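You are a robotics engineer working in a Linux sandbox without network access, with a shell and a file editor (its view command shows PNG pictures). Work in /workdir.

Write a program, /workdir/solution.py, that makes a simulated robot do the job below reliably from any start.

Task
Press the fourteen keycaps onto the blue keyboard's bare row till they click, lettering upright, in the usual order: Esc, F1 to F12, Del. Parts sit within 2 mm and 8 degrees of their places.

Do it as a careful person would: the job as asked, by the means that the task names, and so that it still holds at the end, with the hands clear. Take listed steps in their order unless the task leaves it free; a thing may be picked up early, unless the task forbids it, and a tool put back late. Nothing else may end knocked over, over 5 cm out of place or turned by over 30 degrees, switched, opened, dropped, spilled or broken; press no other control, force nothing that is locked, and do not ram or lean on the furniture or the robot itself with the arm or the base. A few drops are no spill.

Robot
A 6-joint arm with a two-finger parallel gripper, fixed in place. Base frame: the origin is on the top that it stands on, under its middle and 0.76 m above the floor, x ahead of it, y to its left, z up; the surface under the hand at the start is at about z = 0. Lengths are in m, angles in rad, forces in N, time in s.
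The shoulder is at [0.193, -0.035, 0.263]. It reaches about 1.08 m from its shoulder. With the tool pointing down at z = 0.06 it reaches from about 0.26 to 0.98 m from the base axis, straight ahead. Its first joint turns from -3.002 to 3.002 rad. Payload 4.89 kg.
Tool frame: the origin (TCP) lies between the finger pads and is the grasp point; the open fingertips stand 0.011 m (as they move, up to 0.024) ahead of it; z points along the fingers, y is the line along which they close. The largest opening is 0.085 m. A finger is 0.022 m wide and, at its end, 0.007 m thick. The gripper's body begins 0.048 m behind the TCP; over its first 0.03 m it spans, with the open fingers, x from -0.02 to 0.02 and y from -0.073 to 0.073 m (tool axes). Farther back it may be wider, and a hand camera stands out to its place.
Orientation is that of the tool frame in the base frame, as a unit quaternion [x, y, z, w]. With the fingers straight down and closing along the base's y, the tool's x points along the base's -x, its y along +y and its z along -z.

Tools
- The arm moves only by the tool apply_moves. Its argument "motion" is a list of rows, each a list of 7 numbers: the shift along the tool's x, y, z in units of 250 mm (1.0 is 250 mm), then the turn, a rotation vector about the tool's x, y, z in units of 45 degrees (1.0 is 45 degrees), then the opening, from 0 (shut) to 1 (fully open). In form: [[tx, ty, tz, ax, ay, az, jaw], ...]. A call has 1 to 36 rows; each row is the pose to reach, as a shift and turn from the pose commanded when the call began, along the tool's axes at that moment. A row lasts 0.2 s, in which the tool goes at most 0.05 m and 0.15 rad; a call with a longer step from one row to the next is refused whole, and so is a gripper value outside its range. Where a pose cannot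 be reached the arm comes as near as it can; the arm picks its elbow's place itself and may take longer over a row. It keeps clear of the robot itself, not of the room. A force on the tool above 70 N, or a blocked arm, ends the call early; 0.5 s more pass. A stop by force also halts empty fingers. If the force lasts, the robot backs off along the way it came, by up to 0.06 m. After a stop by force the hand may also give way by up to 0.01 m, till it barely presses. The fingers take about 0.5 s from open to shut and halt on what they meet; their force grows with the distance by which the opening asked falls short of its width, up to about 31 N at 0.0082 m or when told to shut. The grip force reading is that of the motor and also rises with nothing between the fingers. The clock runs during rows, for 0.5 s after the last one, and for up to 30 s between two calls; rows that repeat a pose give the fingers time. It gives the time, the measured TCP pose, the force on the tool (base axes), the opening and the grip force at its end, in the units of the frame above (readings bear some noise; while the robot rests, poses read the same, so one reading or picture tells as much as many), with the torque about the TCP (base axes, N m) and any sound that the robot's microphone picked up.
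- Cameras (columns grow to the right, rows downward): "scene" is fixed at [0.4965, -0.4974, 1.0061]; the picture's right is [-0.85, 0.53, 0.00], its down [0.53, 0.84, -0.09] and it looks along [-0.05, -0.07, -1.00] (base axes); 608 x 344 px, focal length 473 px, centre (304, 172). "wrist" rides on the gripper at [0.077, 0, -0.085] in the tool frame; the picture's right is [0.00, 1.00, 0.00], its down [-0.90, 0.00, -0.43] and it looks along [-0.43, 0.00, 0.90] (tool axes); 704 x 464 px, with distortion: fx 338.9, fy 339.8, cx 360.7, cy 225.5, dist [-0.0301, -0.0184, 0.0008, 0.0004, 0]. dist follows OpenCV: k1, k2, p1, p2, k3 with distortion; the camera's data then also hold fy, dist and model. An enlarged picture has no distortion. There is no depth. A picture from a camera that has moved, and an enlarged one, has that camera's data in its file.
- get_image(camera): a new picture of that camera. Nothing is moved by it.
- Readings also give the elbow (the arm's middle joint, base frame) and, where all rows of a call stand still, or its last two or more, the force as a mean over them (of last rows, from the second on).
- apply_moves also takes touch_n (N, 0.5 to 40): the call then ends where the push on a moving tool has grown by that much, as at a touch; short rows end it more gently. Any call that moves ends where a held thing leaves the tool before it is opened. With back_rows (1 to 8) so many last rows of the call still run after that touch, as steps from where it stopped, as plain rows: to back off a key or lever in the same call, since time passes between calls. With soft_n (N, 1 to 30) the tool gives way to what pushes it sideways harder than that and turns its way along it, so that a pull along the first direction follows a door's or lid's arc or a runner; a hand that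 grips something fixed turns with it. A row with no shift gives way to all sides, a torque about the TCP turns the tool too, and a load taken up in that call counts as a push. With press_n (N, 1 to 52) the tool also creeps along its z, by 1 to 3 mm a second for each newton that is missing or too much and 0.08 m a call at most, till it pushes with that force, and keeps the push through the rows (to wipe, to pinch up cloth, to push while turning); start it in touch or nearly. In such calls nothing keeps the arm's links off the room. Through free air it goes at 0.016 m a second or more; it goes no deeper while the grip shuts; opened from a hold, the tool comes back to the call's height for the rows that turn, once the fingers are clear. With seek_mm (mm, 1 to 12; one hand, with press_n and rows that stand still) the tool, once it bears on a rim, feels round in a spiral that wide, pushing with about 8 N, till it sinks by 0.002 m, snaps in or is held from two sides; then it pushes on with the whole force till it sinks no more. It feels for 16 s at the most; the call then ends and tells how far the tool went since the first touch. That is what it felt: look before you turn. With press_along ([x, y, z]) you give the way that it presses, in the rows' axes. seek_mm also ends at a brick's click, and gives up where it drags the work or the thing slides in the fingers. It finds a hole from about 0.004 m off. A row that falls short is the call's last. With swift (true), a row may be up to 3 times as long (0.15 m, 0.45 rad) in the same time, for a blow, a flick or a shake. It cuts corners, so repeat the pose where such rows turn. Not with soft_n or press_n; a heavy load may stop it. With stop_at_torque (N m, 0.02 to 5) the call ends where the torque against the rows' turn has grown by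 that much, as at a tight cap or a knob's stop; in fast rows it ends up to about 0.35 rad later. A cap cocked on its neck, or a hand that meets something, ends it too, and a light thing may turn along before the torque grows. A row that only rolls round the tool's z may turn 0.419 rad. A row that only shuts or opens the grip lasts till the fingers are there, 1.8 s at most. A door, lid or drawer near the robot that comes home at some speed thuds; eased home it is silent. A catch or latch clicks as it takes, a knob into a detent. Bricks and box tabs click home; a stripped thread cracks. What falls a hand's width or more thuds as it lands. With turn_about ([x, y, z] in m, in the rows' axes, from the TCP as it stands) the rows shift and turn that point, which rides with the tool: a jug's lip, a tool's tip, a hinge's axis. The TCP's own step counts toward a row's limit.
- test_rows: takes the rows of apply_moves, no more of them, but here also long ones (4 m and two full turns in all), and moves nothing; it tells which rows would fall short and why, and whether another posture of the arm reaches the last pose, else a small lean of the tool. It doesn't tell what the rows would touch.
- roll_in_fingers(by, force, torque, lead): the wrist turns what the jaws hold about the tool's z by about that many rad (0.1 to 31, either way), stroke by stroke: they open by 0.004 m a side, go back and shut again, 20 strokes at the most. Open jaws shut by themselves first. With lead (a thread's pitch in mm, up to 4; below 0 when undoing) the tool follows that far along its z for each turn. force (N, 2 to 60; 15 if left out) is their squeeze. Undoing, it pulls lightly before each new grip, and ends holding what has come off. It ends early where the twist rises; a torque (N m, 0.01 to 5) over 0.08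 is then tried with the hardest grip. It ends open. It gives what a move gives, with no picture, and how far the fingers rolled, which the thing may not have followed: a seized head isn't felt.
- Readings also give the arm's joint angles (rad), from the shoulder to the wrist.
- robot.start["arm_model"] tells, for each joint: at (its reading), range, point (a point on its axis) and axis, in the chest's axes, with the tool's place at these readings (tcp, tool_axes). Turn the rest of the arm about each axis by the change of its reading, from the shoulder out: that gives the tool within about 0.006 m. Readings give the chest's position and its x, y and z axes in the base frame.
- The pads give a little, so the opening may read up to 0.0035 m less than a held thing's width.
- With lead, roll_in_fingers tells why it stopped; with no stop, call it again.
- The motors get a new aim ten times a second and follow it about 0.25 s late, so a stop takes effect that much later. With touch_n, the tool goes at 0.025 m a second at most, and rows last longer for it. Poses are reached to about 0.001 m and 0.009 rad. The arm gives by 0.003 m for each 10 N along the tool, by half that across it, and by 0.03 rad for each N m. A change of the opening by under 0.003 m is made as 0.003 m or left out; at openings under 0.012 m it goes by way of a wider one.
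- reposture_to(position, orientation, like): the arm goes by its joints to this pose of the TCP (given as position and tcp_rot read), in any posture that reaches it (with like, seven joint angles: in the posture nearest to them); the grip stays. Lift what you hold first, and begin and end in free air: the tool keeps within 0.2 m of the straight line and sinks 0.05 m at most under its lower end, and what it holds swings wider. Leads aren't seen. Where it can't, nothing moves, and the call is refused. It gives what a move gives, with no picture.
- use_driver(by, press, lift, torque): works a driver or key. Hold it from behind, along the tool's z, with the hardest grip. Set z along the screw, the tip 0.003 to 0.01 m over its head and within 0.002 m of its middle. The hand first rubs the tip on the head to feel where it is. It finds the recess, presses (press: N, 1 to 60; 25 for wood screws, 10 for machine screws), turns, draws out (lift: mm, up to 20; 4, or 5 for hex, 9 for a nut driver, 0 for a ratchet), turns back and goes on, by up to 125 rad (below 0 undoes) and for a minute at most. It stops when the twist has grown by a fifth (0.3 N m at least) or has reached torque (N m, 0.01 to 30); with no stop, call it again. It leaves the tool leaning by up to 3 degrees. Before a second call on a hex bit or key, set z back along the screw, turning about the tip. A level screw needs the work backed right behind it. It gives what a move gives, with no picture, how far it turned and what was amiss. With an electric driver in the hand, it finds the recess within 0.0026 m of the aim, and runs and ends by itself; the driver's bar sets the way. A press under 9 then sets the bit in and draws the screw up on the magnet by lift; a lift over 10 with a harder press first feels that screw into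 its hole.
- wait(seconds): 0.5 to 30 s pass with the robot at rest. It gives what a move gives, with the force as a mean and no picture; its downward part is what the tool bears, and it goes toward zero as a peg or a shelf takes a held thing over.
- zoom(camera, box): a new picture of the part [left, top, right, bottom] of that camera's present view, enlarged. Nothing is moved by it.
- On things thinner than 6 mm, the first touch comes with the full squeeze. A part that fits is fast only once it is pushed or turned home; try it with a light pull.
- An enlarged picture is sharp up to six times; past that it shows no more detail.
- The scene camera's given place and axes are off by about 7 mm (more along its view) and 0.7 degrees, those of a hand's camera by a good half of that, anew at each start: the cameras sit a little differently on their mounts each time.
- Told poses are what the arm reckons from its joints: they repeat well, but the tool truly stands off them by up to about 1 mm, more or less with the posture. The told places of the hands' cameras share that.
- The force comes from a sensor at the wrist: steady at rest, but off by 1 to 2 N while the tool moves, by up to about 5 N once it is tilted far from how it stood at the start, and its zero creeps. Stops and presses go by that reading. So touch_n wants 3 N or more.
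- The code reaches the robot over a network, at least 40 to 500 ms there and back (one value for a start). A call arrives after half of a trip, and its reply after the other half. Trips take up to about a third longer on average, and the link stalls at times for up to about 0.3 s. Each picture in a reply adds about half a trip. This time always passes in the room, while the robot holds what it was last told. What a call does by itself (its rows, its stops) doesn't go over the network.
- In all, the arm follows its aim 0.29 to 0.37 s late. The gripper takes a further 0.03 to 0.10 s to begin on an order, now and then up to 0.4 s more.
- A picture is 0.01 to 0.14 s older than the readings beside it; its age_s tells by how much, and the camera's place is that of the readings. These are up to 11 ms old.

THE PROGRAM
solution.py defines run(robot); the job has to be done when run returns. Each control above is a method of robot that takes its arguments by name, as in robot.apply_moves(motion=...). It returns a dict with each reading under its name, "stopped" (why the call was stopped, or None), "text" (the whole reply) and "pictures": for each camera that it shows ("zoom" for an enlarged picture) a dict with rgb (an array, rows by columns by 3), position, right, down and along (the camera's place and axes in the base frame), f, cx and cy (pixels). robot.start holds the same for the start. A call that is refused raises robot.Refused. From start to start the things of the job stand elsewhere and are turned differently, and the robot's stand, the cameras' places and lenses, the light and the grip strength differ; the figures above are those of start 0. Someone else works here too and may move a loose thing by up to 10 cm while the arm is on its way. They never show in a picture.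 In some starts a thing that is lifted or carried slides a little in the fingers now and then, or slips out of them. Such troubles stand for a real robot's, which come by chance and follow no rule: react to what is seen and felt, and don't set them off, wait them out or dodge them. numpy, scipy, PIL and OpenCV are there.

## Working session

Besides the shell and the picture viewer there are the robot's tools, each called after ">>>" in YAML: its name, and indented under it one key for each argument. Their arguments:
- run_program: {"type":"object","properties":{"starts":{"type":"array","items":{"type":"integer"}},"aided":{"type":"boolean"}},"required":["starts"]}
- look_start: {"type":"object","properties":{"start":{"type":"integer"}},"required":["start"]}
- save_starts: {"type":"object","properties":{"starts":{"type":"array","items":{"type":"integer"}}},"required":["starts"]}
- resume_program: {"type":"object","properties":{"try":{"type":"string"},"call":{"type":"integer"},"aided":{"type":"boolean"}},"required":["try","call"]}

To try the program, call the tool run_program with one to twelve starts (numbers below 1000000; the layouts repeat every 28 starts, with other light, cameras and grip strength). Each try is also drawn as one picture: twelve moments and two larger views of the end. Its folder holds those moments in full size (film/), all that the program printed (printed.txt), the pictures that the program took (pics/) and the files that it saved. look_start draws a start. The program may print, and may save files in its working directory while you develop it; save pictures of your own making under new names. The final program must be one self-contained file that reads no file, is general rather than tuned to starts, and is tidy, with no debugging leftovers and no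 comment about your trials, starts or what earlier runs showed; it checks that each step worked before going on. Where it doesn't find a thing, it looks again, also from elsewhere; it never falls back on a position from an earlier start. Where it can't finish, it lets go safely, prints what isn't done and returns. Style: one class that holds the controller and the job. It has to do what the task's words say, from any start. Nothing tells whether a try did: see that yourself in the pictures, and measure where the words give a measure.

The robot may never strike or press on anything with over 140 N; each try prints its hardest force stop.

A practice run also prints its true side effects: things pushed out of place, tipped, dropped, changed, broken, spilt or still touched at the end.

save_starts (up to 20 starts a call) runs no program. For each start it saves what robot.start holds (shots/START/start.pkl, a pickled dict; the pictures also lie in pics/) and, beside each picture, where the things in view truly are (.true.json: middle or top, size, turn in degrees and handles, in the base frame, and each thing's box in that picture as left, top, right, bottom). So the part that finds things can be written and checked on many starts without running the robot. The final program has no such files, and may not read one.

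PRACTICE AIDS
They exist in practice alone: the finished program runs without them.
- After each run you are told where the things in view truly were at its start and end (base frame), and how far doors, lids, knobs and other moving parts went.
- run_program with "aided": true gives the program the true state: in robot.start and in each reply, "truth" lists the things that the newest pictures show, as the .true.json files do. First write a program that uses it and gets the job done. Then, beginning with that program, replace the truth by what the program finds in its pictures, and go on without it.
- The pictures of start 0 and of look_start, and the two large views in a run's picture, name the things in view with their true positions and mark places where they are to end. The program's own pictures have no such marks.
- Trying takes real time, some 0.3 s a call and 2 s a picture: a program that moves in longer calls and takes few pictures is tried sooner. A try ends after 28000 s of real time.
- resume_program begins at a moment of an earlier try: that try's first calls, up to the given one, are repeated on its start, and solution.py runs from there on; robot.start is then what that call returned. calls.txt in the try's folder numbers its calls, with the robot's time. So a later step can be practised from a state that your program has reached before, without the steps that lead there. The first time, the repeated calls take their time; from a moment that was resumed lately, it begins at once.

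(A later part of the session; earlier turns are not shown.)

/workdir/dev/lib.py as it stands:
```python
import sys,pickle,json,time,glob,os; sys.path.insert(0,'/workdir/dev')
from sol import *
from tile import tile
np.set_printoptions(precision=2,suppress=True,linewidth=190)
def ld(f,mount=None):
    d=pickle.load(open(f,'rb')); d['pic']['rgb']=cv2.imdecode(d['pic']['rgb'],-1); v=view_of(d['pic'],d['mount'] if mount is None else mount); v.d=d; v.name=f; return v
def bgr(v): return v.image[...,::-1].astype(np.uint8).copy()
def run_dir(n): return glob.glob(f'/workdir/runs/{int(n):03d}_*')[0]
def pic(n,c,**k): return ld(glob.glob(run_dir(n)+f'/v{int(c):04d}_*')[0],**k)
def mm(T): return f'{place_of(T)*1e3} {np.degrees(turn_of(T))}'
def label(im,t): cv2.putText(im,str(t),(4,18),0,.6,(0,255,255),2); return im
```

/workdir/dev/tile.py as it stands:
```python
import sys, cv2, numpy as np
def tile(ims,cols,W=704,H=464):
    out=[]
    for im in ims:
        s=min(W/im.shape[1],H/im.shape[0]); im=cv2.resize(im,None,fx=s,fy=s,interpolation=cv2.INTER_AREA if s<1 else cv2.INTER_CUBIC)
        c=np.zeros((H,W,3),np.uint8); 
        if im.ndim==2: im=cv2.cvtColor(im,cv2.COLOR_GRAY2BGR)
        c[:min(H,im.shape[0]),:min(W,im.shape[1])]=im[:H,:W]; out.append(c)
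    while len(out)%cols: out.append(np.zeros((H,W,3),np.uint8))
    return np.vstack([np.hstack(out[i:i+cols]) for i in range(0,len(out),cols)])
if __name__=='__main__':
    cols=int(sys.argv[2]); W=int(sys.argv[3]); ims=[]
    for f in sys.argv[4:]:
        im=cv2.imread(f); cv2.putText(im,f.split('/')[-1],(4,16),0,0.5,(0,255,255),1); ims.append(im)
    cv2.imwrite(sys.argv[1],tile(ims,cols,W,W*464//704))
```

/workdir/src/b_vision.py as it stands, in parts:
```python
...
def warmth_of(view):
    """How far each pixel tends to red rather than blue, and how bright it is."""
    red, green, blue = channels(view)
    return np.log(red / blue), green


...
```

>>> run_program:
  starts: [4,12,22,34,38,1]
  aided: true

```text
start 4: the program ran to its end; ended at 71 s after 53 calls; force stops 0; side effects: none; picture: runs/015_start4/film.png
truly, at the start (base frame, m): blue keyboard middle [0.347, -0.023, 0.017], turned 90.0 degrees; keycap middle [0.484, 0.024, 0.01], turned -156.0 degrees; keycap middle [0.532, 0.024, 0.01], turned 174.0 degrees; keycap middle [0.536, -0.078, 0.01], turned 7.0 degrees; keycap middle [0.607, -0.156, 0.006], turned 101.0 degrees; keycap middle [0.602, 0.164, 0.006], turned -105.0 degrees; keycap middle [0.414, 0.191, 0.006], turned 65.0 degrees; keycap middle [0.612, -0.261, 0.006], turned 57.0 degrees; keycap middle [0.248, -0.216, 0.006], turned 16.0 degrees; keycap middle [0.523, 0.07, 0.01], turned -37.0 degrees; keycap middle [0.635, 0.016, 0.006], turned 53.0 degrees; keycap middle [0.561, -0.303, 0.006], turned -37.0 degrees; keycap middle [0.62, -0.075, 0.006], turned -49.0 degrees; keycap middle [0.422, -0.215, 0.006], turned 154.0 degrees; keycap middle [0.479, -0.063, 0.01], turned -150.0 degrees; drying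 tray middle [0.508, -0.152, 0.004], turned 90.0 degrees
truly, at the end (base frame, m): blue keyboard middle [0.347, -0.023, 0.017], turned 90.0 degrees; keycap middle [0.484, 0.024, 0.01], turned -156.0 degrees; keycap middle [0.532, 0.024, 0.01], turned 174.0 degrees; keycap middle [0.536, -0.078, 0.01], turned 7.0 degrees; keycap middle [0.607, -0.156, 0.006], turned 101.0 degrees; keycap middle [0.602, 0.164, 0.006], turned -105.0 degrees; keycap middle [0.414, 0.191, 0.006], turned 65.0 degrees; keycap middle [0.612, -0.261, 0.006], turned 57.0 degrees; keycap middle [0.248, -0.216, 0.006], turned 16.0 degrees; keycap middle [0.523, 0.07, 0.01], turned -37.0 degrees; keycap middle [0.635, 0.016, 0.006], turned 53.0 degrees; keycap middle [0.62, -0.075, 0.006], turned -49.0 degrees; keycap middle [0.422, -0.215, 0.006], turned 154.0 degrees; keycap middle [0.479, -0.063, 0.01], turned -150.0 degrees; drying tray middle [0.508, -0.152, 0.004], turned 90.0 degrees; drying tray middle [0.508, 0.092, 0.004], turned 90.0 degrees
Not fitted: Esc, F1, F2, F3, F4, F5, F6, F7, F8, F9, F10, F11, F12, Del
calls 53 time 71.0 cpu 11

start 12: the program ran to its end; ended at 424 s after 312 calls; force stops 0; side effects: none; picture: runs/015_start12/film.png
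truly, at the start (base frame, m): blue keyboard middle [0.873, -0.254, -0.003], turned 161.0 degrees; keycap middle [0.796, -0.004, -0.01], turned -74.0 degrees; keycap middle [1.051, -0.014, -0.01], turned -83.0 degrees; keycap middle [0.644, 0.073, -0.014], turned -149.0 degrees; keycap middle [1.09, 0.007, -0.01], turned 144.0 degrees; keycap middle [0.682, -0.041, -0.01], turned -52.0 degrees; keycap middle [0.731, 0.114, -0.014], turned -29.0 degrees; keycap middle [0.994, -0.041, -0.01], turned -32.0 degrees; keycap middle [1.034, 0.098, -0.014], turned 135.0 degrees; keycap middle [0.753, -0.015, -0.01], turned -27.0 degrees; keycap middle [0.882, 0.107, -0.014], turned -89.0 degrees; keycap middle [0.937, 0.111, -0.014], turned -90.0 degrees; keycap middle [0.727, -0.061, -0.01], turned 178.0 degrees; keycap middle [0.952, -0.038, -0.01], turned 67.0 degrees; keycap middle [0.725, 0.073, -0.014], turned -22.0 degrees; warming plate middle [0.46, -0.37, 0.025], turned 180.0 degrees
truly, at the end (base frame, m): blue keyboard middle [0.873, -0.254, -0.003], turned 161.0 degrees; keycap middle [0.796, -0.004, -0.01], turned -74.0 degrees; keycap middle [1.051, -0.014, -0.01], turned -83.0 degrees; keycap middle [0.644, 0.073, -0.014], turned -149.0 degrees; keycap middle [1.09, 0.007, -0.01], turned 144.0 degrees; keycap middle [0.682, -0.041, -0.01], turned -52.0 degrees; keycap middle [0.731, 0.114, -0.014], turned -29.0 degrees; keycap middle [0.994, -0.041, -0.01], turned -32.0 degrees; keycap middle [1.034, 0.098, -0.014], turned 135.0 degrees; keycap middle [0.753, -0.015, -0.01], turned -27.0 degrees; keycap middle [0.882, 0.107, -0.014], turned -89.0 degrees; keycap middle [0.937, 0.111, -0.014], turned -90.0 degrees; keycap middle [0.727, -0.061, -0.01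], turned 178.0 degrees; keycap middle [0.952, -0.038, -0.01], turned 67.0 degrees; keycap middle [0.725, 0.073, -0.014], turned -22.0 degrees
Not fitted: Esc, F1, F2, F3, F4, F5, F6, F7, F8, F9, F10, F11, F12, Del
calls 312 time 423.7 cpu 209

start 22: the program ran to its end; ended at 411 s after 316 calls; force stops 0; side effects: none; picture: runs/015_start22/film.png
truly, at the start (base frame, m): blue keyboard middle [0.767, 0.34, -0.003], turned -142.0 degrees; keycap middle [0.511, 0.436, -0.01], turned 168.0 degrees; keycap middle [0.576, 0.526, -0.01], turned -48.0 degrees; keycap middle [0.617, 0.374, -0.014], turned 83.0 degrees; keycap middle [0.558, 0.649, -0.014], turned 54.0 degrees; keycap middle [0.531, 0.268, -0.014], turned -155.0 degrees; keycap middle [0.697, 0.598, -0.01], turned -88.0 degrees; keycap middle [0.618, 0.715, -0.014], turned 135.0 degrees; keycap middle [0.719, 0.678, -0.01], turned -126.0 degrees; keycap middle [0.485, 0.599, -0.014], turned -31.0 degrees; keycap middle [0.384, 0.494, -0.014], turned 42.0 degrees; keycap middle [0.753, 0.513, -0.014], turned -36.0 degrees; keycap middle [0.35, 0.471, -0.014], turned -28.0 degrees; keycap middle [0.732, 0.716, -0.01], turned 131.0 degrees; keycap middle [0.56, 0.317, -0.014], turned -106.0 degrees; cracked phone middle [0.469, 0.132, 0.004], turned -51.0 degrees
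truly, at the end (base frame, m): blue keyboard middle [0.767, 0.34, -0.003], turned -142.0 degrees; keycap middle [0.511, 0.436, -0.01], turned 168.0 degrees; keycap middle [0.576, 0.526, -0.01], turned -48.0 degrees; keycap middle [0.617, 0.374, -0.014], turned 83.0 degrees; keycap middle [0.558, 0.649, -0.014], turned 54.0 degrees; keycap middle [0.531, 0.268, -0.014], turned -155.0 degrees; keycap middle [0.697, 0.598, -0.01], turned -88.0 degrees; keycap middle [0.618, 0.715, -0.014], turned 135.0 degrees; keycap middle [0.719, 0.678, -0.01], turned -126.0 degrees; keycap middle [0.485, 0.599, -0.014], turned -31.0 degrees; keycap middle [0.384, 0.494, -0.014], turned 42.0 degrees; keycap middle [0.753, 0.513, -0.014], turned -36.0 degrees; keycap middle [0.35, 0.471, -0.014], turned -28.0 degrees; keycap middle [0.732, 0.716, -0.01], turned 131.0 degrees; keycap middle [0.56, 0.317, -0.014], turned -106.0 degrees; warming plate middle [0.587, -0.007, 0.025], turned -135.0 degrees
truly, parts that move: warming plate dial turns from -90 (shut) to 90 (open) degrees: -90 at the start, -90 to -90 on the way, -90 at the end
Not fitted: Esc, F1, F2, F3, F4, F5, F6, F7, F8, F9, F10, F11, F12, Del
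calls 316 time 410.5 cpu 210

start 34: the program ran to its end; ended at 68 s after 53 calls; force stops 0; side effects: none; picture: runs/015_start34/film.png
truly, at the start (base frame, m): blue keyboard middle [0.759, -0.28, -0.003], turned -159.0 degrees; keycap middle [0.633, -0.072, -0.01], turned 0.0 degrees; keycap middle [0.716, 0.042, -0.014], turned 151.0 degrees; keycap middle [0.679, -0.075, -0.01], turned -39.0 degrees; keycap middle [0.905, -0.065, -0.01], turned 128.0 degrees; keycap middle [0.646, -0.032, -0.01], turned 112.0 degrees; keycap middle [0.832, -0.079, -0.01], turned -110.0 degrees; keycap middle [0.966, -0.03, -0.01], turned 164.0 degrees; keycap middle [0.558, 0.055, -0.014], turned -155.0 degrees; keycap middle [0.786, 0.065, -0.014], turned 125.0 degrees; keycap middle [1.048, 0.01, -0.014], turned 84.0 degrees; keycap middle [0.986, -0.19, -0.014], turned 176.0 degrees; keycap middle [0.667, 0.068, -0.014], turned 92.0 degrees; keycap middle [0.842, 0.066, -0.014], turned -108.0 degrees; keycap middle [0.591, -0.071, -0.01], turned -117.0 degrees
truly, at the end (base frame, m): blue keyboard middle [0.759, -0.28, -0.003], turned -159.0 degrees; keycap middle [0.716, 0.042, -0.014], turned 151.0 degrees; keycap middle [0.905, -0.065, -0.01], turned 128.0 degrees; keycap middle [0.646, -0.032, -0.01], turned 112.0 degrees; keycap middle [0.832, -0.079, -0.01], turned -110.0 degrees; keycap middle [0.966, -0.03, -0.01], turned 164.0 degrees; keycap middle [0.558, 0.055, -0.014], turned -155.0 degrees; keycap middle [0.786, 0.065, -0.014], turned 125.0 degrees; keycap middle [1.048, 0.01, -0.014], turned 84.0 degrees; keycap middle [0.986, -0.19, -0.014], turned 176.0 degrees; keycap middle [0.667, 0.068, -0.014], turned 92.0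 degrees; keycap middle [0.842, 0.066, -0.014], turned -108.0 degrees; drying tray middle [0.902, -0.042, -0.016], turned 180.0 degrees; drying tray middle [0.67, -0.044, -0.016], turned 179.0 degrees
Not fitted: Esc, F1, F2, F3, F4, F5, F6, F7, F8, F9, F10, F11, F12, Del
calls 53 time 67.8 cpu 11

start 38: the program ran to its end; ended at 69 s after 47 calls; force stops 0; side effects: none; picture: runs/015_start38/film.png
truly, at the start (base frame, m): blue keyboard middle [0.673, 0.288, -0.003], turned 78.0 degrees; keycap middle [0.429, 0.24, -0.014], turned -29.0 degrees; keycap middle [0.55, 0.706, -0.014], turned -102.0 degrees; keycap middle [0.549, 0.497, -0.01], turned 79.0 degrees; keycap middle [0.457, 0.452, -0.01], turned 145.0 degrees; keycap middle [0.444, 0.413, -0.01], turned 92.0 degrees; keycap middle [0.249, 0.373, -0.014], turned 67.0 degrees; keycap middle [0.376, 0.364, -0.01], turned -138.0 degrees; keycap middle [0.413, 0.608, -0.014], turned 67.0 degrees; keycap middle [0.523, 0.627, -0.014], turned 143.0 degrees; keycap middle [0.715, 0.622, -0.014], turned 78.0 degrees; keycap middle [0.647, 0.604, -0.01], turned 169.0 degrees; keycap middle [0.264, 0.426, -0.014], turned 132.0 degrees; keycap middle [0.485, 0.601, -0.014], turned 129.0 degrees; keycap middle [0.445, 0.558, -0.014], turned -3.0 degrees; drying tray middle [0.389, 0.4, -0.016], turned -135.0 degrees
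truly, at the end (base frame, m): blue keyboard middle [0.673, 0.288, -0.003], turned 78.0 degrees; keycap middle [0.429, 0.24, -0.014], turned -29.0 degrees; keycap middle [0.55, 0.706, -0.014], turned -102.0 degrees; keycap middle [0.549, 0.497, -0.01], turned 79.0 degrees; keycap middle [0.457, 0.452, -0.01], turned 145.0 degrees; keycap middle [0.444, 0.413, -0.01], turned 92.0 degrees; keycap middle [0.249, 0.373, -0.014], turned 67.0 degrees; keycap middle [0.376, 0.364, -0.01], turned -138.0 degrees; keycap middle [0.413, 0.608, -0.014], turned 67.0 degrees; keycap middle [0.523, 0.627, -0.014], turned 143.0 degrees; keycap middle [0.715, 0.622, -0.014], turned 78.0 degrees; keycap middle [0.647, 0.604, -0.01], turned 169.0 degrees; keycap middle [0.264, 0.426, -0.014], turned 132.0 degrees; keycap middle [0.485, 0.601, -0.014], turned 129.0 degrees; keycap middle [0.445, 0.558, -0.014], turned -3.0 degrees; drying tray middle [0.58, 0.544, -0.016], turned -136.0 degrees
Not fitted: Esc, F1, F2, F3, F4, F5, F6, F7, F8, F9, F10, F11, F12, Del
calls 47 time 69.3 cpu 10

start 1: the program ran to its end; ended at 62 s after 50 calls; force stops 0; side effects: none; picture: runs/015_start1/film.png
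truly, at the start (base frame, m): blue keyboard middle [0.802, -0.325, -0.003], turned -14.0 degrees; keycap middle [0.893, -0.027, -0.01], turned -101.0 degrees; keycap middle [0.933, -0.125, -0.011], turned -108.0 degrees; keycap middle [0.949, -0.021, -0.01], turned -3.0 degrees; keycap middle [0.99, 0.062, -0.014], turned 91.0 degrees; keycap middle [0.641, -0.029, -0.01], turned -105.0 degrees; keycap middle [0.633, 0.082, -0.014], turned 107.0 degrees; keycap middle [1.026, -0.168, -0.014], turned -108.0 degrees; keycap middle [0.852, -0.063, -0.01], turned 95.0 degrees; keycap middle [0.729, 0.079, -0.014], turned -154.0 degrees; keycap middle [0.586, 0.071, -0.014], turned 173.0 degrees; keycap middle [0.961, -0.186, -0.014], turned -129.0 degrees; keycap middle [0.619, -0.15, -0.014], turned 59.0 degrees; keycap middle [0.985, -0.003, -0.01], turned -95.0 degrees; keycap middle [0.762, 0.028, -0.01], turned 18.0 degrees
truly, at the end (base frame, m): blue keyboard middle [0.802, -0.325, -0.003], turned -14.0 degrees; keycap middle [0.893, -0.027, -0.01], turned -101.0 degrees; keycap middle [0.933, -0.125, -0.011], turned -108.0 degrees; keycap middle [0.949, -0.021, -0.01], turned -3.0 degrees; keycap middle [0.99, 0.062, -0.014], turned 91.0 degrees; keycap middle [0.641, -0.029, -0.01], turned -105.0 degrees; keycap middle [0.633, 0.082, -0.014], turned 107.0 degrees; keycap middle [1.026, -0.168, -0.014], turned -108.0 degrees; keycap middle [0.852, -0.063, -0.01], turned 95.0 degrees; keycap middle [0.729, 0.079, -0.014], turned -154.0 degrees; keycap middle [0.586, 0.071, -0.014], turned 173.0 degrees; keycap middle [0.961, -0.186, -0.014], turned -129.0 degrees; keycap middle [0.619, -0.15, -0.014], turned 59.0 degrees; keycap middle [0.985, -0.003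, -0.01], turned -95.0 degrees; keycap middle [0.762, 0.028, -0.01], turned 18.0 degrees; drying tray middle [0.918, -0.048, -0.016], turned 179.0 degrees
Not fitted: Esc, F1, F2, F3, F4, F5, F6, F7, F8, F9, F10, F11, F12, Del
calls 50 time 61.9 cpu 15
```

```bash
cd /workdir && for s in 4 12 22 34 38 1; do echo == $s; grep -E "^  (row|survey)" runs/015_start$s/log.txt | tail -2 | cut -c1-250; grep -c "None" runs/015_start$s/log.txt;  grep -E "^  read.*ERR" runs/015_start$s/log.txt | sed -E 's/.*\] ([A-Za-z0-9]+ 0\.[0-9]+).*ERR (\[[^]]*\]) \[[^]]*\] tilt/\1 \2/' | tr -s ' ' | tr '\n' ';'; echo; done
cat > dev/t5.py <<'E'
from lib import *
ims=[]
for s in sys.argv[2:]:
    fs=[f for f in sorted(glob.glob(f'/workdir/runs/{int(sys.argv[1]):03d}_start{s}/v*get_.pkl'))][6:7]
    for f in fs:
        v=ld(f); w,b=warmth_of(v); g,wd,br=v.d['tones']; W=(w-g)/(wd-g); B=b/br
        ims+=[label(bgr(v),s),cv2.applyColorMap(np.clip((W+.25)/1.5*255,0,255).astype(np.uint8),cv2.COLORMAP_TURBO),cv2.applyColorMap(np.clip(B/2.2*255,0,255).astype(np.uint8),cv2.COLORMAP_TURBO)]
cv2.imwrite('/workdir/tmp/a.png',tile([i[:300] for i in ims],3,640,273))
E
python3 dev/t5.py 15 4 12 22 34 38 1
```

```text
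== 4
  row [14, 14, 14, 12, 12] mount [ 0.79 -1.37  1.95] [ 0.1  -0.13  0.21] level -0.4 ERR [-0.23  0.96 -0.39] [0.  0.  0.1]
  survey [0, 1, 2, 3, 4, 5, 6, 7, 8, 9, 10, 11, 12, 13] strays 8 tones [-0.09  0.53 99.94] bounds [-229.66  650.34 -348.31  243.44] [-234.58  645.42 -350.83  217.45]
8
F4 0.994 [-0.84 -1.09 1.41] 0;F8 0.997 [-0.05 0.41 -2.35] 0;Esc 0.997 [-0.34 -0.03 -2.74] 0;F1 0.998 [-0. 0.13 -2.41] 0;Del 0.998 [ 0.02 -0.65 -2.36] 0;F2 0.998 [ 0.46 -0.52 -2.23] 0;F12 0.991 [2.01 1.37 1.24] 0;F11 0.997 [ 0.4 -0.42 -0.37] 0;F9 0.997 [0.81 0.36 0.79] 0;F3 0.995 [0.75 0.57 0.94] 0;F10 0.993 [1.86 1.51 1.16] 0;F6 0.994 [0.37 1.41 1.16] 0;F5 0.998 [ 0.21 -0.22 -0.07] 0;F7 0.994 [ 1.77 -0.37 1.36] 0;
== 12
  row [10, 14, 10, 12, 14] mount [-2.67 -1.2  -3.48] [-0.42 -0.31 -0.04] level -20.7 ERR [ 0.69  1.22 -0.67] [  -0.    -0.  -179.8]
  survey [np.int64(2)] strays 259 tones [  0.61   0.64 110.94] bounds [ -767.42   112.58 -1139.52  -575.8 ] [ -718.12   161.88 -1132.04  -570.98]
259
F2 0.996 [ 1.17 -1.39 3.06] 0;
== 22
  row [10, 10, 10, 10] mount [ 5.01 -0.19  2.44] [-0.62 -0.28  0.26] level -20.9 ERR [-86.95   0.5   -0.85] [  -0.     -0.   -179.89]
  survey [] strays 259 tones [ 0.62  0.64 85.96] bounds [ -727.41   152.59 -1096.64  -469.27] [ -727.41   152.59 -1060.33  -517.19]
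259

== 34
  row [13, 14, 10, 10, 11] mount [-0.08 -1.83  7.07] [-0.17  0.13  0.32] level -20.1 ERR [ 0.41  0.51 -0.09] [ 0.    0.   -0.43]
  survey [0, 1, 2, 3, 4, 5, 6, 7, 8, 9, 10, 11, 12, 13] strays 8 tones [  0.1    0.68 136.03] bounds [ -781.      99.   -1095.    -509.52] [ -795.36    84.64 -1089.49  -527.91]
8
F8 0.995 [-0.57 -1.54 1.45] 0;F5 0.998 [-0.14 -0.59 -0.25] 0;F1 0.995 [ 0.33 -1.97 1.74] 0;F11 0.994 [ 1.14 -1.74 1.21] 0;F4 0.997 [-1.99 0.21 -3.36] 0;F7 0.991 [ 2.66 -2.38 1.84] 0;F2 0.998 [ 0.01 0.45 -0.83] 0;Esc 0.996 [-0.34 0.11 -1.96] 0;F6 0.997 [ 1.17 -0.76 -2.25] 0;F12 0.996 [ 0.03 -0.11 0.28] 0;F3 0.996 [ 0.45 -0.97 -2.07] 0;F10 0.996 [-1.22 1.4 2.03] 0;Del 0.997 [-0.37 0.73 -2.2 ] 0;F9 0.996 [-0.45 0.91 1.68] 0;
== 38
  row [11, 14, 14, 14, 10] mount [ 3.56  4.7  -0.16] [-0.53 -0.22  0.47] level -20.3 ERR [-0.32  1.22 -0.34] [ 0.    0.   -0.18]
  survey [0, 1, 2, 3, 4, 5, 6, 7, 8, 9, 10, 11, 12, 13] strays 7 tones [ 0.06  0.69 83.27] bounds [-726.29  153.71 -994.77 -423.24] [-693.58  186.42 -949.88 -411.27]
7
Esc 0.991 [0.64 1.93 1.5 ] 0;F6 0.997 [-1.95 -0.41 -3.26] 0;F4 0.997 [-1.69 0.05 -4.15] 0;F5 0.991 [3.46 1.79 1.41] 0;F3 0.997 [-0.11 0.21 -2.12] 0;F11 0.989 [2.42 1.62 1.19] 0;F9 0.997 [ 0.23 -2.09 1.28] 0;F10 0.993 [ 1.31 0.46 -2.59] 0;F12 0.995 [ 1.32 -0.1 0.18] 0;F2 0.998 [ 0.84 -0.93 -2.05] 0;Del 0.997 [ 0.73 0.08 -0.42] 0;F7 0.997 [ 0.61 -0.05 0.18] 0;F8 0.997 [-0.1 -0.64 0.91] 0;F1 0.995 [-0.2 -1.29 1.56] 0;
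== 1
  row [11, 10, 14, 14, 10] mount [ 5.89 -0.26 -1.74] [ 0.37  0.24 -0.15] level -19.8 ERR [0.42 2.74 0.25] [0.  0.  0.4]
  survey [0, 1, 2, 3, 4, 5, 6, 7, 8, 9, 10, 11, 12, 13] strays 11 tones [  0.05   0.65 120.03] bounds [ -763.75   116.25 -1102.23  -526.73] [ -717.14   162.86 -1075.31  -523.22]
11
F7 0.998 [ 0.89 0.51 -1.22] 0;Del 0.997 [ 0.41 1.86 -1.99] 0;F8 0.995 [ 0.49 -1.97 2.35] 0;F5 0.994 [ 2.19 -1.89 2.21] 0;F4 0.998 [-0.03 0.7 -1.88] 0;F9 0.993 [ 1.9 -2.26 1.97] 0;F11 0.996 [1.04 0.54 0.65] 0;F12 0.914 [-0.08 0.11 2.15] 0;F6 0.997 [0.64 1.56 1.81] 0;F2 0.999 [ 0.52 0.89 -0.06] 0;F1 0.997 [2. 3.27 4.13] 28;F10 0.997 [0.54 1.41 0.81] 0;Esc 0.997 [0.27 0.58 0.27] 0;F3 0.997 [-0.38 0.76 0.15] 0;
Traceback (most recent call last):
  File "/workdir/dev/t5.py", line 6, in <module>
    v=ld(f); w,b=warmth_of(v); g,wd,br=v.d['tones']; W=(w-g)/(wd-g); B=b/br
                               ^^^^^^^
TypeError: cannot unpack non-iterable NoneType object
```

View /workdir/tmp/a.png

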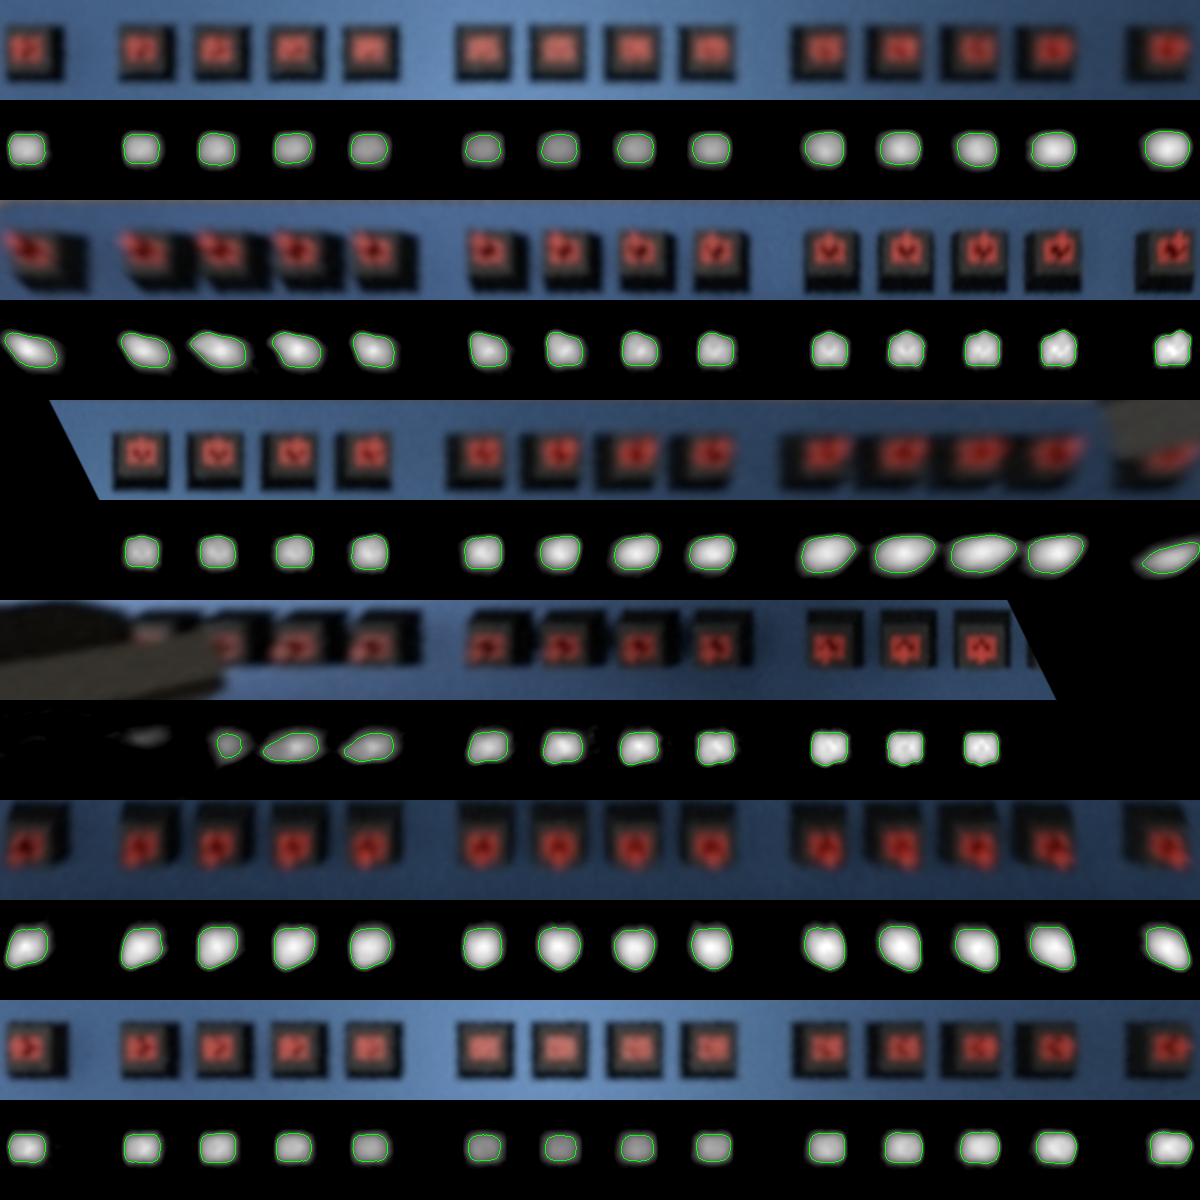

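```bash
cd /workdir; wc -l src/*.py; cat src/a_head.py
```

```text
  207 src/a_head.py
  200 src/b_vision.py
  589 src/c_job.py
  996 total
"""Press the fourteen keycaps onto the bare row of the blue keyboard, from Esc to Del.

Poses are 4x4 matrices in the base frame, and most helpers take stacks of them. A cap's frame lies
in the middle of its foot, x along its lettering and z through its top. The row's frame lies in the
middle of the bare row, x from Esc to Del, at the level of a seated cap's foot.
"""
import base64
import itertools
import zlib
from types import SimpleNamespace

import cv2
import numpy as np
from numpy.linalg import inv, norm
from scipy import ndimage
from scipy.optimize import least_squares
from scipy.spatial.transform import Rotation

# The keyboard, its caps and their surroundings (m).
LABELS = ['Esc'] + [f'F{n}' for n in range(1, 13)] + ['Del']
SEATS = 0.01905 * np.array([-7.5, -6, -5, -4, -3, -1.5, -0.5, 0.5, 1.5, 3, 4, 5, 6, 7.5])
CASE = (-0.163, 0.163, -0.125, 0.019)       # left, right, front, back in the row's frame
KEYS = (-0.153, 0.153, -0.117, -0.021)
ROW_HEIGHT, CASE_HEIGHT, KEYS_HEIGHT = 0.0243, 0.0183, 0.033
CAP_FOOT, CAP_TOP, CAP_HEIGHT = 0.0182, 0.0143, 0.0116
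TRAY_FLOOR, TRAY_RIM = 0.004, 0.007

# The desk stands in a corner, with a bench along its other side and a shelf over the back of that.
DESK_LENGTH = 0.88
BENCH_STEPS = [(0.0, 0.021), (0.03, 0.08), (0.11, 0.19)]    # beyond its edge, height kept free
SHELF_DEPTH, SHELF_HEIGHT = 0.24, 0.39

# The lettering of the caps: 14 patches of 44 x 44 cells with five shades of ink.
LETTER_CELL = 0.0003
LETTERS = np.frombuffer(zlib.decompress(base64.b64decode('''
@LETTERS@
''')), np.uint8).reshape(14, 44, 44).astype(np.float32) / 4

# The arm and the hand (m, rad).
SHOULDER = np.array([0.06, 0.0, 0.263])
SIDE_STEP, UPPER_ARM, FOREARM, WRIST, HAND = 0.134, 0.425, 0.3922, 0.1, 0.2421
JOINT_LOW = np.array([-2.9, -1.6, 0.15, -1.1, 0.3, -3.0])
JOINT_HIGH = np.array([2.9, 1.9, 2.83, 4.7, 2.84, 3.0])
FULL_OPENING, TIP, PAD_FLAT, PAD_CORNER = 0.085, 0.0244, 0.007, 0.004
HAND_BALLS = np.array(                      # x, y, z in the tool's frame, and radius
    [(0, side * y, z, 0.018) for side in (-1, 1) for y, z in ((.03, -.02), (.05, -.05), (.052, -.075))]
    + [(0, 0, -0.08, 0.035), (-0.042, 0, -0.1, 0.028), (0.082, 0, -0.099, 0.024)]
    + [(0, 0, z, 0.044) for z in (-0.12, -0.16, -0.2, -0.24, -0.275)])
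ARM_RADII = [0.048] * 4 + [0.065] * 3 + [0.058] * 3 + [0.048] * 3   # wrist, elbow, upper arm, forearm

# How the job is done (m, N).
GRIP_HEIGHT = 0.004         # of the fingertips over the foot of a held cap
OPEN, RELEASE = 0.027, 0.024
HOVER = 0.05
TOUCH, HARDEST_PUSH = 4.0, 52.0
LEGIBLE, SURE = 0.85, 0.95   # scores of a reading
FINGER_LINE = 270           # the fingers show below this line of the wrist camera's picture
MAP_CELL, MAP_HALF = 0.002, 1.4
UP = np.array([0.0, 0.0, 1.0])


# ---------------------------------------------------------------------------------- geometry

def pose(position=(0, 0, 0), turn=(0, 0, 0)):
    """The poses with these positions and rotation vectors."""
    position, turn = np.broadcast_arrays(np.array(position, float), np.array(turn, float))
    result = np.zeros(position.shape[:-1] + (4, 4))
    matrices = Rotation.from_rotvec(turn.reshape(-1, 3).copy()).as_matrix()
    result[..., :3, :3] = matrices.reshape(position.shape + (3,))
    result[..., :3, 3] = position
    result[..., 3, 3] = 1
    return result


def spin(angle, axis=UP):
    return pose(turn=np.multiply.outer(angle, axis))


def lifted(poses, height):
    return pose(np.multiply.outer(height, UP)) @ poses


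def turn_of(poses):
    return Rotation.from_matrix(poses[..., :3, :3]).as_rotvec()


def place_of(poses):
    return poses[..., :3, 3]


def apply(poses, points):
    return np.asarray(points) @ poses[..., :3, :3].swapaxes(-1, -2) + poses[..., None, :3, 3]


def gap(first, second):
    """The distance and the angle between poses."""
    step = inv(first) @ second
    return norm(place_of(step), axis=-1), norm(turn_of(step), axis=-1)


def between(first, second, shares):
    step = inv(first) @ second
    return first @ pose(np.multiply.outer(shares, place_of(step)), np.multiply.outer(shares, turn_of(step)))


def unit(vectors):
    return vectors / np.maximum(norm(vectors, axis=-1, keepdims=True), 1e-9)


def dot(first, second):
    return (first * second).sum(-1)


def ring(count):
    angles = np.arange(count) * 2 * np.pi / count
    return np.c_[np.cos(angles), np.sin(angles), np.zeros(count)]


def lattice(count, cell):
    """A square of points round the origin, laid out as a picture seen from above."""
    x, y = np.meshgrid(*[(np.arange(count) - (count - 1) / 2) * cell] * 2)
    return np.stack([x, -y, 0 * x], -1)


def within(points, box, margin=0.0):
    x, y = points[..., 0], points[..., 1]
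    return (x > box[0] - margin) & (x < box[1] + margin) & (y > box[2] - margin) & (y < box[3] + margin)


# ---------------------------------------------------------------------------------- the arm

def arm_for(tools):
    """Joint angles (elbow up), the middles of balls that fill the arm and whether it can stand so."""
    x, z = tools[..., :3, 0], tools[..., :3, 2]
    last = place_of(tools) - HAND * z - SHOULDER
    radius = np.maximum(norm(last[..., :2], axis=-1), SIDE_STEP)
    base = np.arctan2(last[..., 1], last[..., 0]) - np.arcsin(SIDE_STEP / radius)
    ahead = np.stack([np.cos(base), np.sin(base), 0 * base], -1)
    left = np.cross(UP, ahead)
    link = unit(np.cross(z, left))
    middle = last - WRIST * link
    out, high = dot(middle, ahead), middle[..., 2]
    cosine = (out ** 2 + high ** 2 - UPPER_ARM ** 2 - FOREARM ** 2) / (2 * UPPER_ARM * FOREARM)
    elbow = np.arccos(np.clip(cosine, -1, 1))
    upper = np.arctan2(out, high) - np.arctan2(FOREARM * np.sin(elbow), UPPER_ARM + FOREARM * np.cos(elbow))
    angles = np.stack([base, upper, elbow,
                       upper + elbow - np.arctan2(-link[..., 2], dot(link, ahead)),
                       np.arctan2(dot(z, np.cross(left, link)), dot(z, left)),
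                       np.arctan2(dot(z, np.cross(x, link)), -dot(link, x))], -1)
    possible = (((angles > JOINT_LOW) & (angles < JOINT_HIGH)).all(-1) & (radius > SIDE_STEP + 0.02)
                & (np.hypot(out, np.maximum(high, 0)) > 0.157))
    bend = UPPER_ARM * (np.sin(upper)[..., None] * ahead + np.cos(upper)[..., None] * UP)
    end = middle - SIDE_STEP * left
    balls = ([middle - side * left for side in (-0.02, 0.05, 0.11, 0.15)]
             + [bend + side * left for side in (-0.02, 0.07, 0.16)]
             + [share * bend + SIDE_STEP * left for share in (0.3, 0.5, 0.75)]
             + [bend + share * (end - bend) for share in (0.25, 0.5, 0.75)])
    return angles, SHOULDER + np.stack(balls, -2), possible


def tool_for(angles):
    """The tool's poses at these joint angles."""
    base, upper, elbow, pitch, lean, roll = np.moveaxis(angles, -1, 0)
    y_axis = (0, 1, 0)
    return (pose(SHOULDER) @ spin(base) @ pose((0, SIDE_STEP, 0)) @ spin(upper, y_axis)
            @ pose(UP * UPPER_ARM) @ spin(elbow, y_axis) @ pose(UP * FOREARM) @ spin(-pitch, y_axis)
            @ pose((WRIST, 0, 0)) @ spin(-lean - np.pi / 2, (1, 0, 0)) @ spin(roll + np.pi) @ pose(UP * HAND))


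def finger_points(opening):
    """Points on the outline of the fingers' lower ends, in the tool's frame."""
    pad = [(x, thick, TIP - back) for thick in (0.0005, 0.004, 0.0075)
           for x, back in ((0, 0), (.0035, 0), (.007, 0), (.01, .0012), (.011, .004), (.011, .012))]
    link = [(x, thick, TIP - back) for x in (0, 0.0075) for thick, back in ((.011, .007), (.014, .01), (.017, .024))]
    points = np.array(pad + link) + (0, opening / 2, 0)
    return np.vstack([points * (x, y, 1) for x in (-1, 1) for y in (-1, 1)])


def grips_on(cap):
    """The ways to take a cap by two opposite sides.

    The hand may lean about its closing line, and that line may be askew to the sides, as the cap
    turns into line when the fingers shut. Gives the tool's poses, the cap's pose in the tool once
    it is held, the openings needed and how awkward each grip is.
    """
    quarter, lean, skew = np.array(list(itertools.product(
        np.arange(4) * np.pi / 2, np.radians(np.arange(-40, 56, 5)), np.radians([0, -15, 15, -28, 28])))).T
    across = (cap @ spin(quarter))[:, :3, 1]
    down = unit(across * across[:, 2:] - UP)
    square = pose(apply(cap, [UP * CAP_HEIGHT / 2]).repeat(len(lean), 0))
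    square[:, :3, :3] = np.stack([np.cross(across, down), across, down], -1)
    pivot = -PAD_FLAT * np.clip(lean / 0.45, -1, 1)
    sink = CAP_HEIGHT / 2 - GRIP_HEIGHT - PAD_CORNER - (PAD_FLAT - abs(pivot)) * abs(np.sin(lean))
    hand = (pose(np.outer(sink, UP)) @ spin(lean, (0, 1, 0))
            @ pose(np.c_[-pivot, 0 * pivot, np.full_like(pivot, PAD_CORNER - TIP)]))
    usable = abs(across[:, 2]) < 0.55
    cost = (lean / 0.7) ** 2 * np.where(lean < 0, 1.6, 1) + 4 * abs(skew) + 4 * abs(across[:, 2])
    return SimpleNamespace(tool=(square @ spin(skew) @ hand)[usable], held=(inv(square @ hand) @ cap)[usable],
                           opening=(OPEN + 0.012 * abs(skew))[usable], cost=cost[usable])


def tip_height(held):
    """How far the pads end above the foot of a cap that is held so."""
    corners = [(x, 0, TIP - PAD_CORNER) for x in (-PAD_FLAT, PAD_FLAT)]
    return apply(inv(held), corners)[..., 2].min(-1) - PAD_CORNER
```

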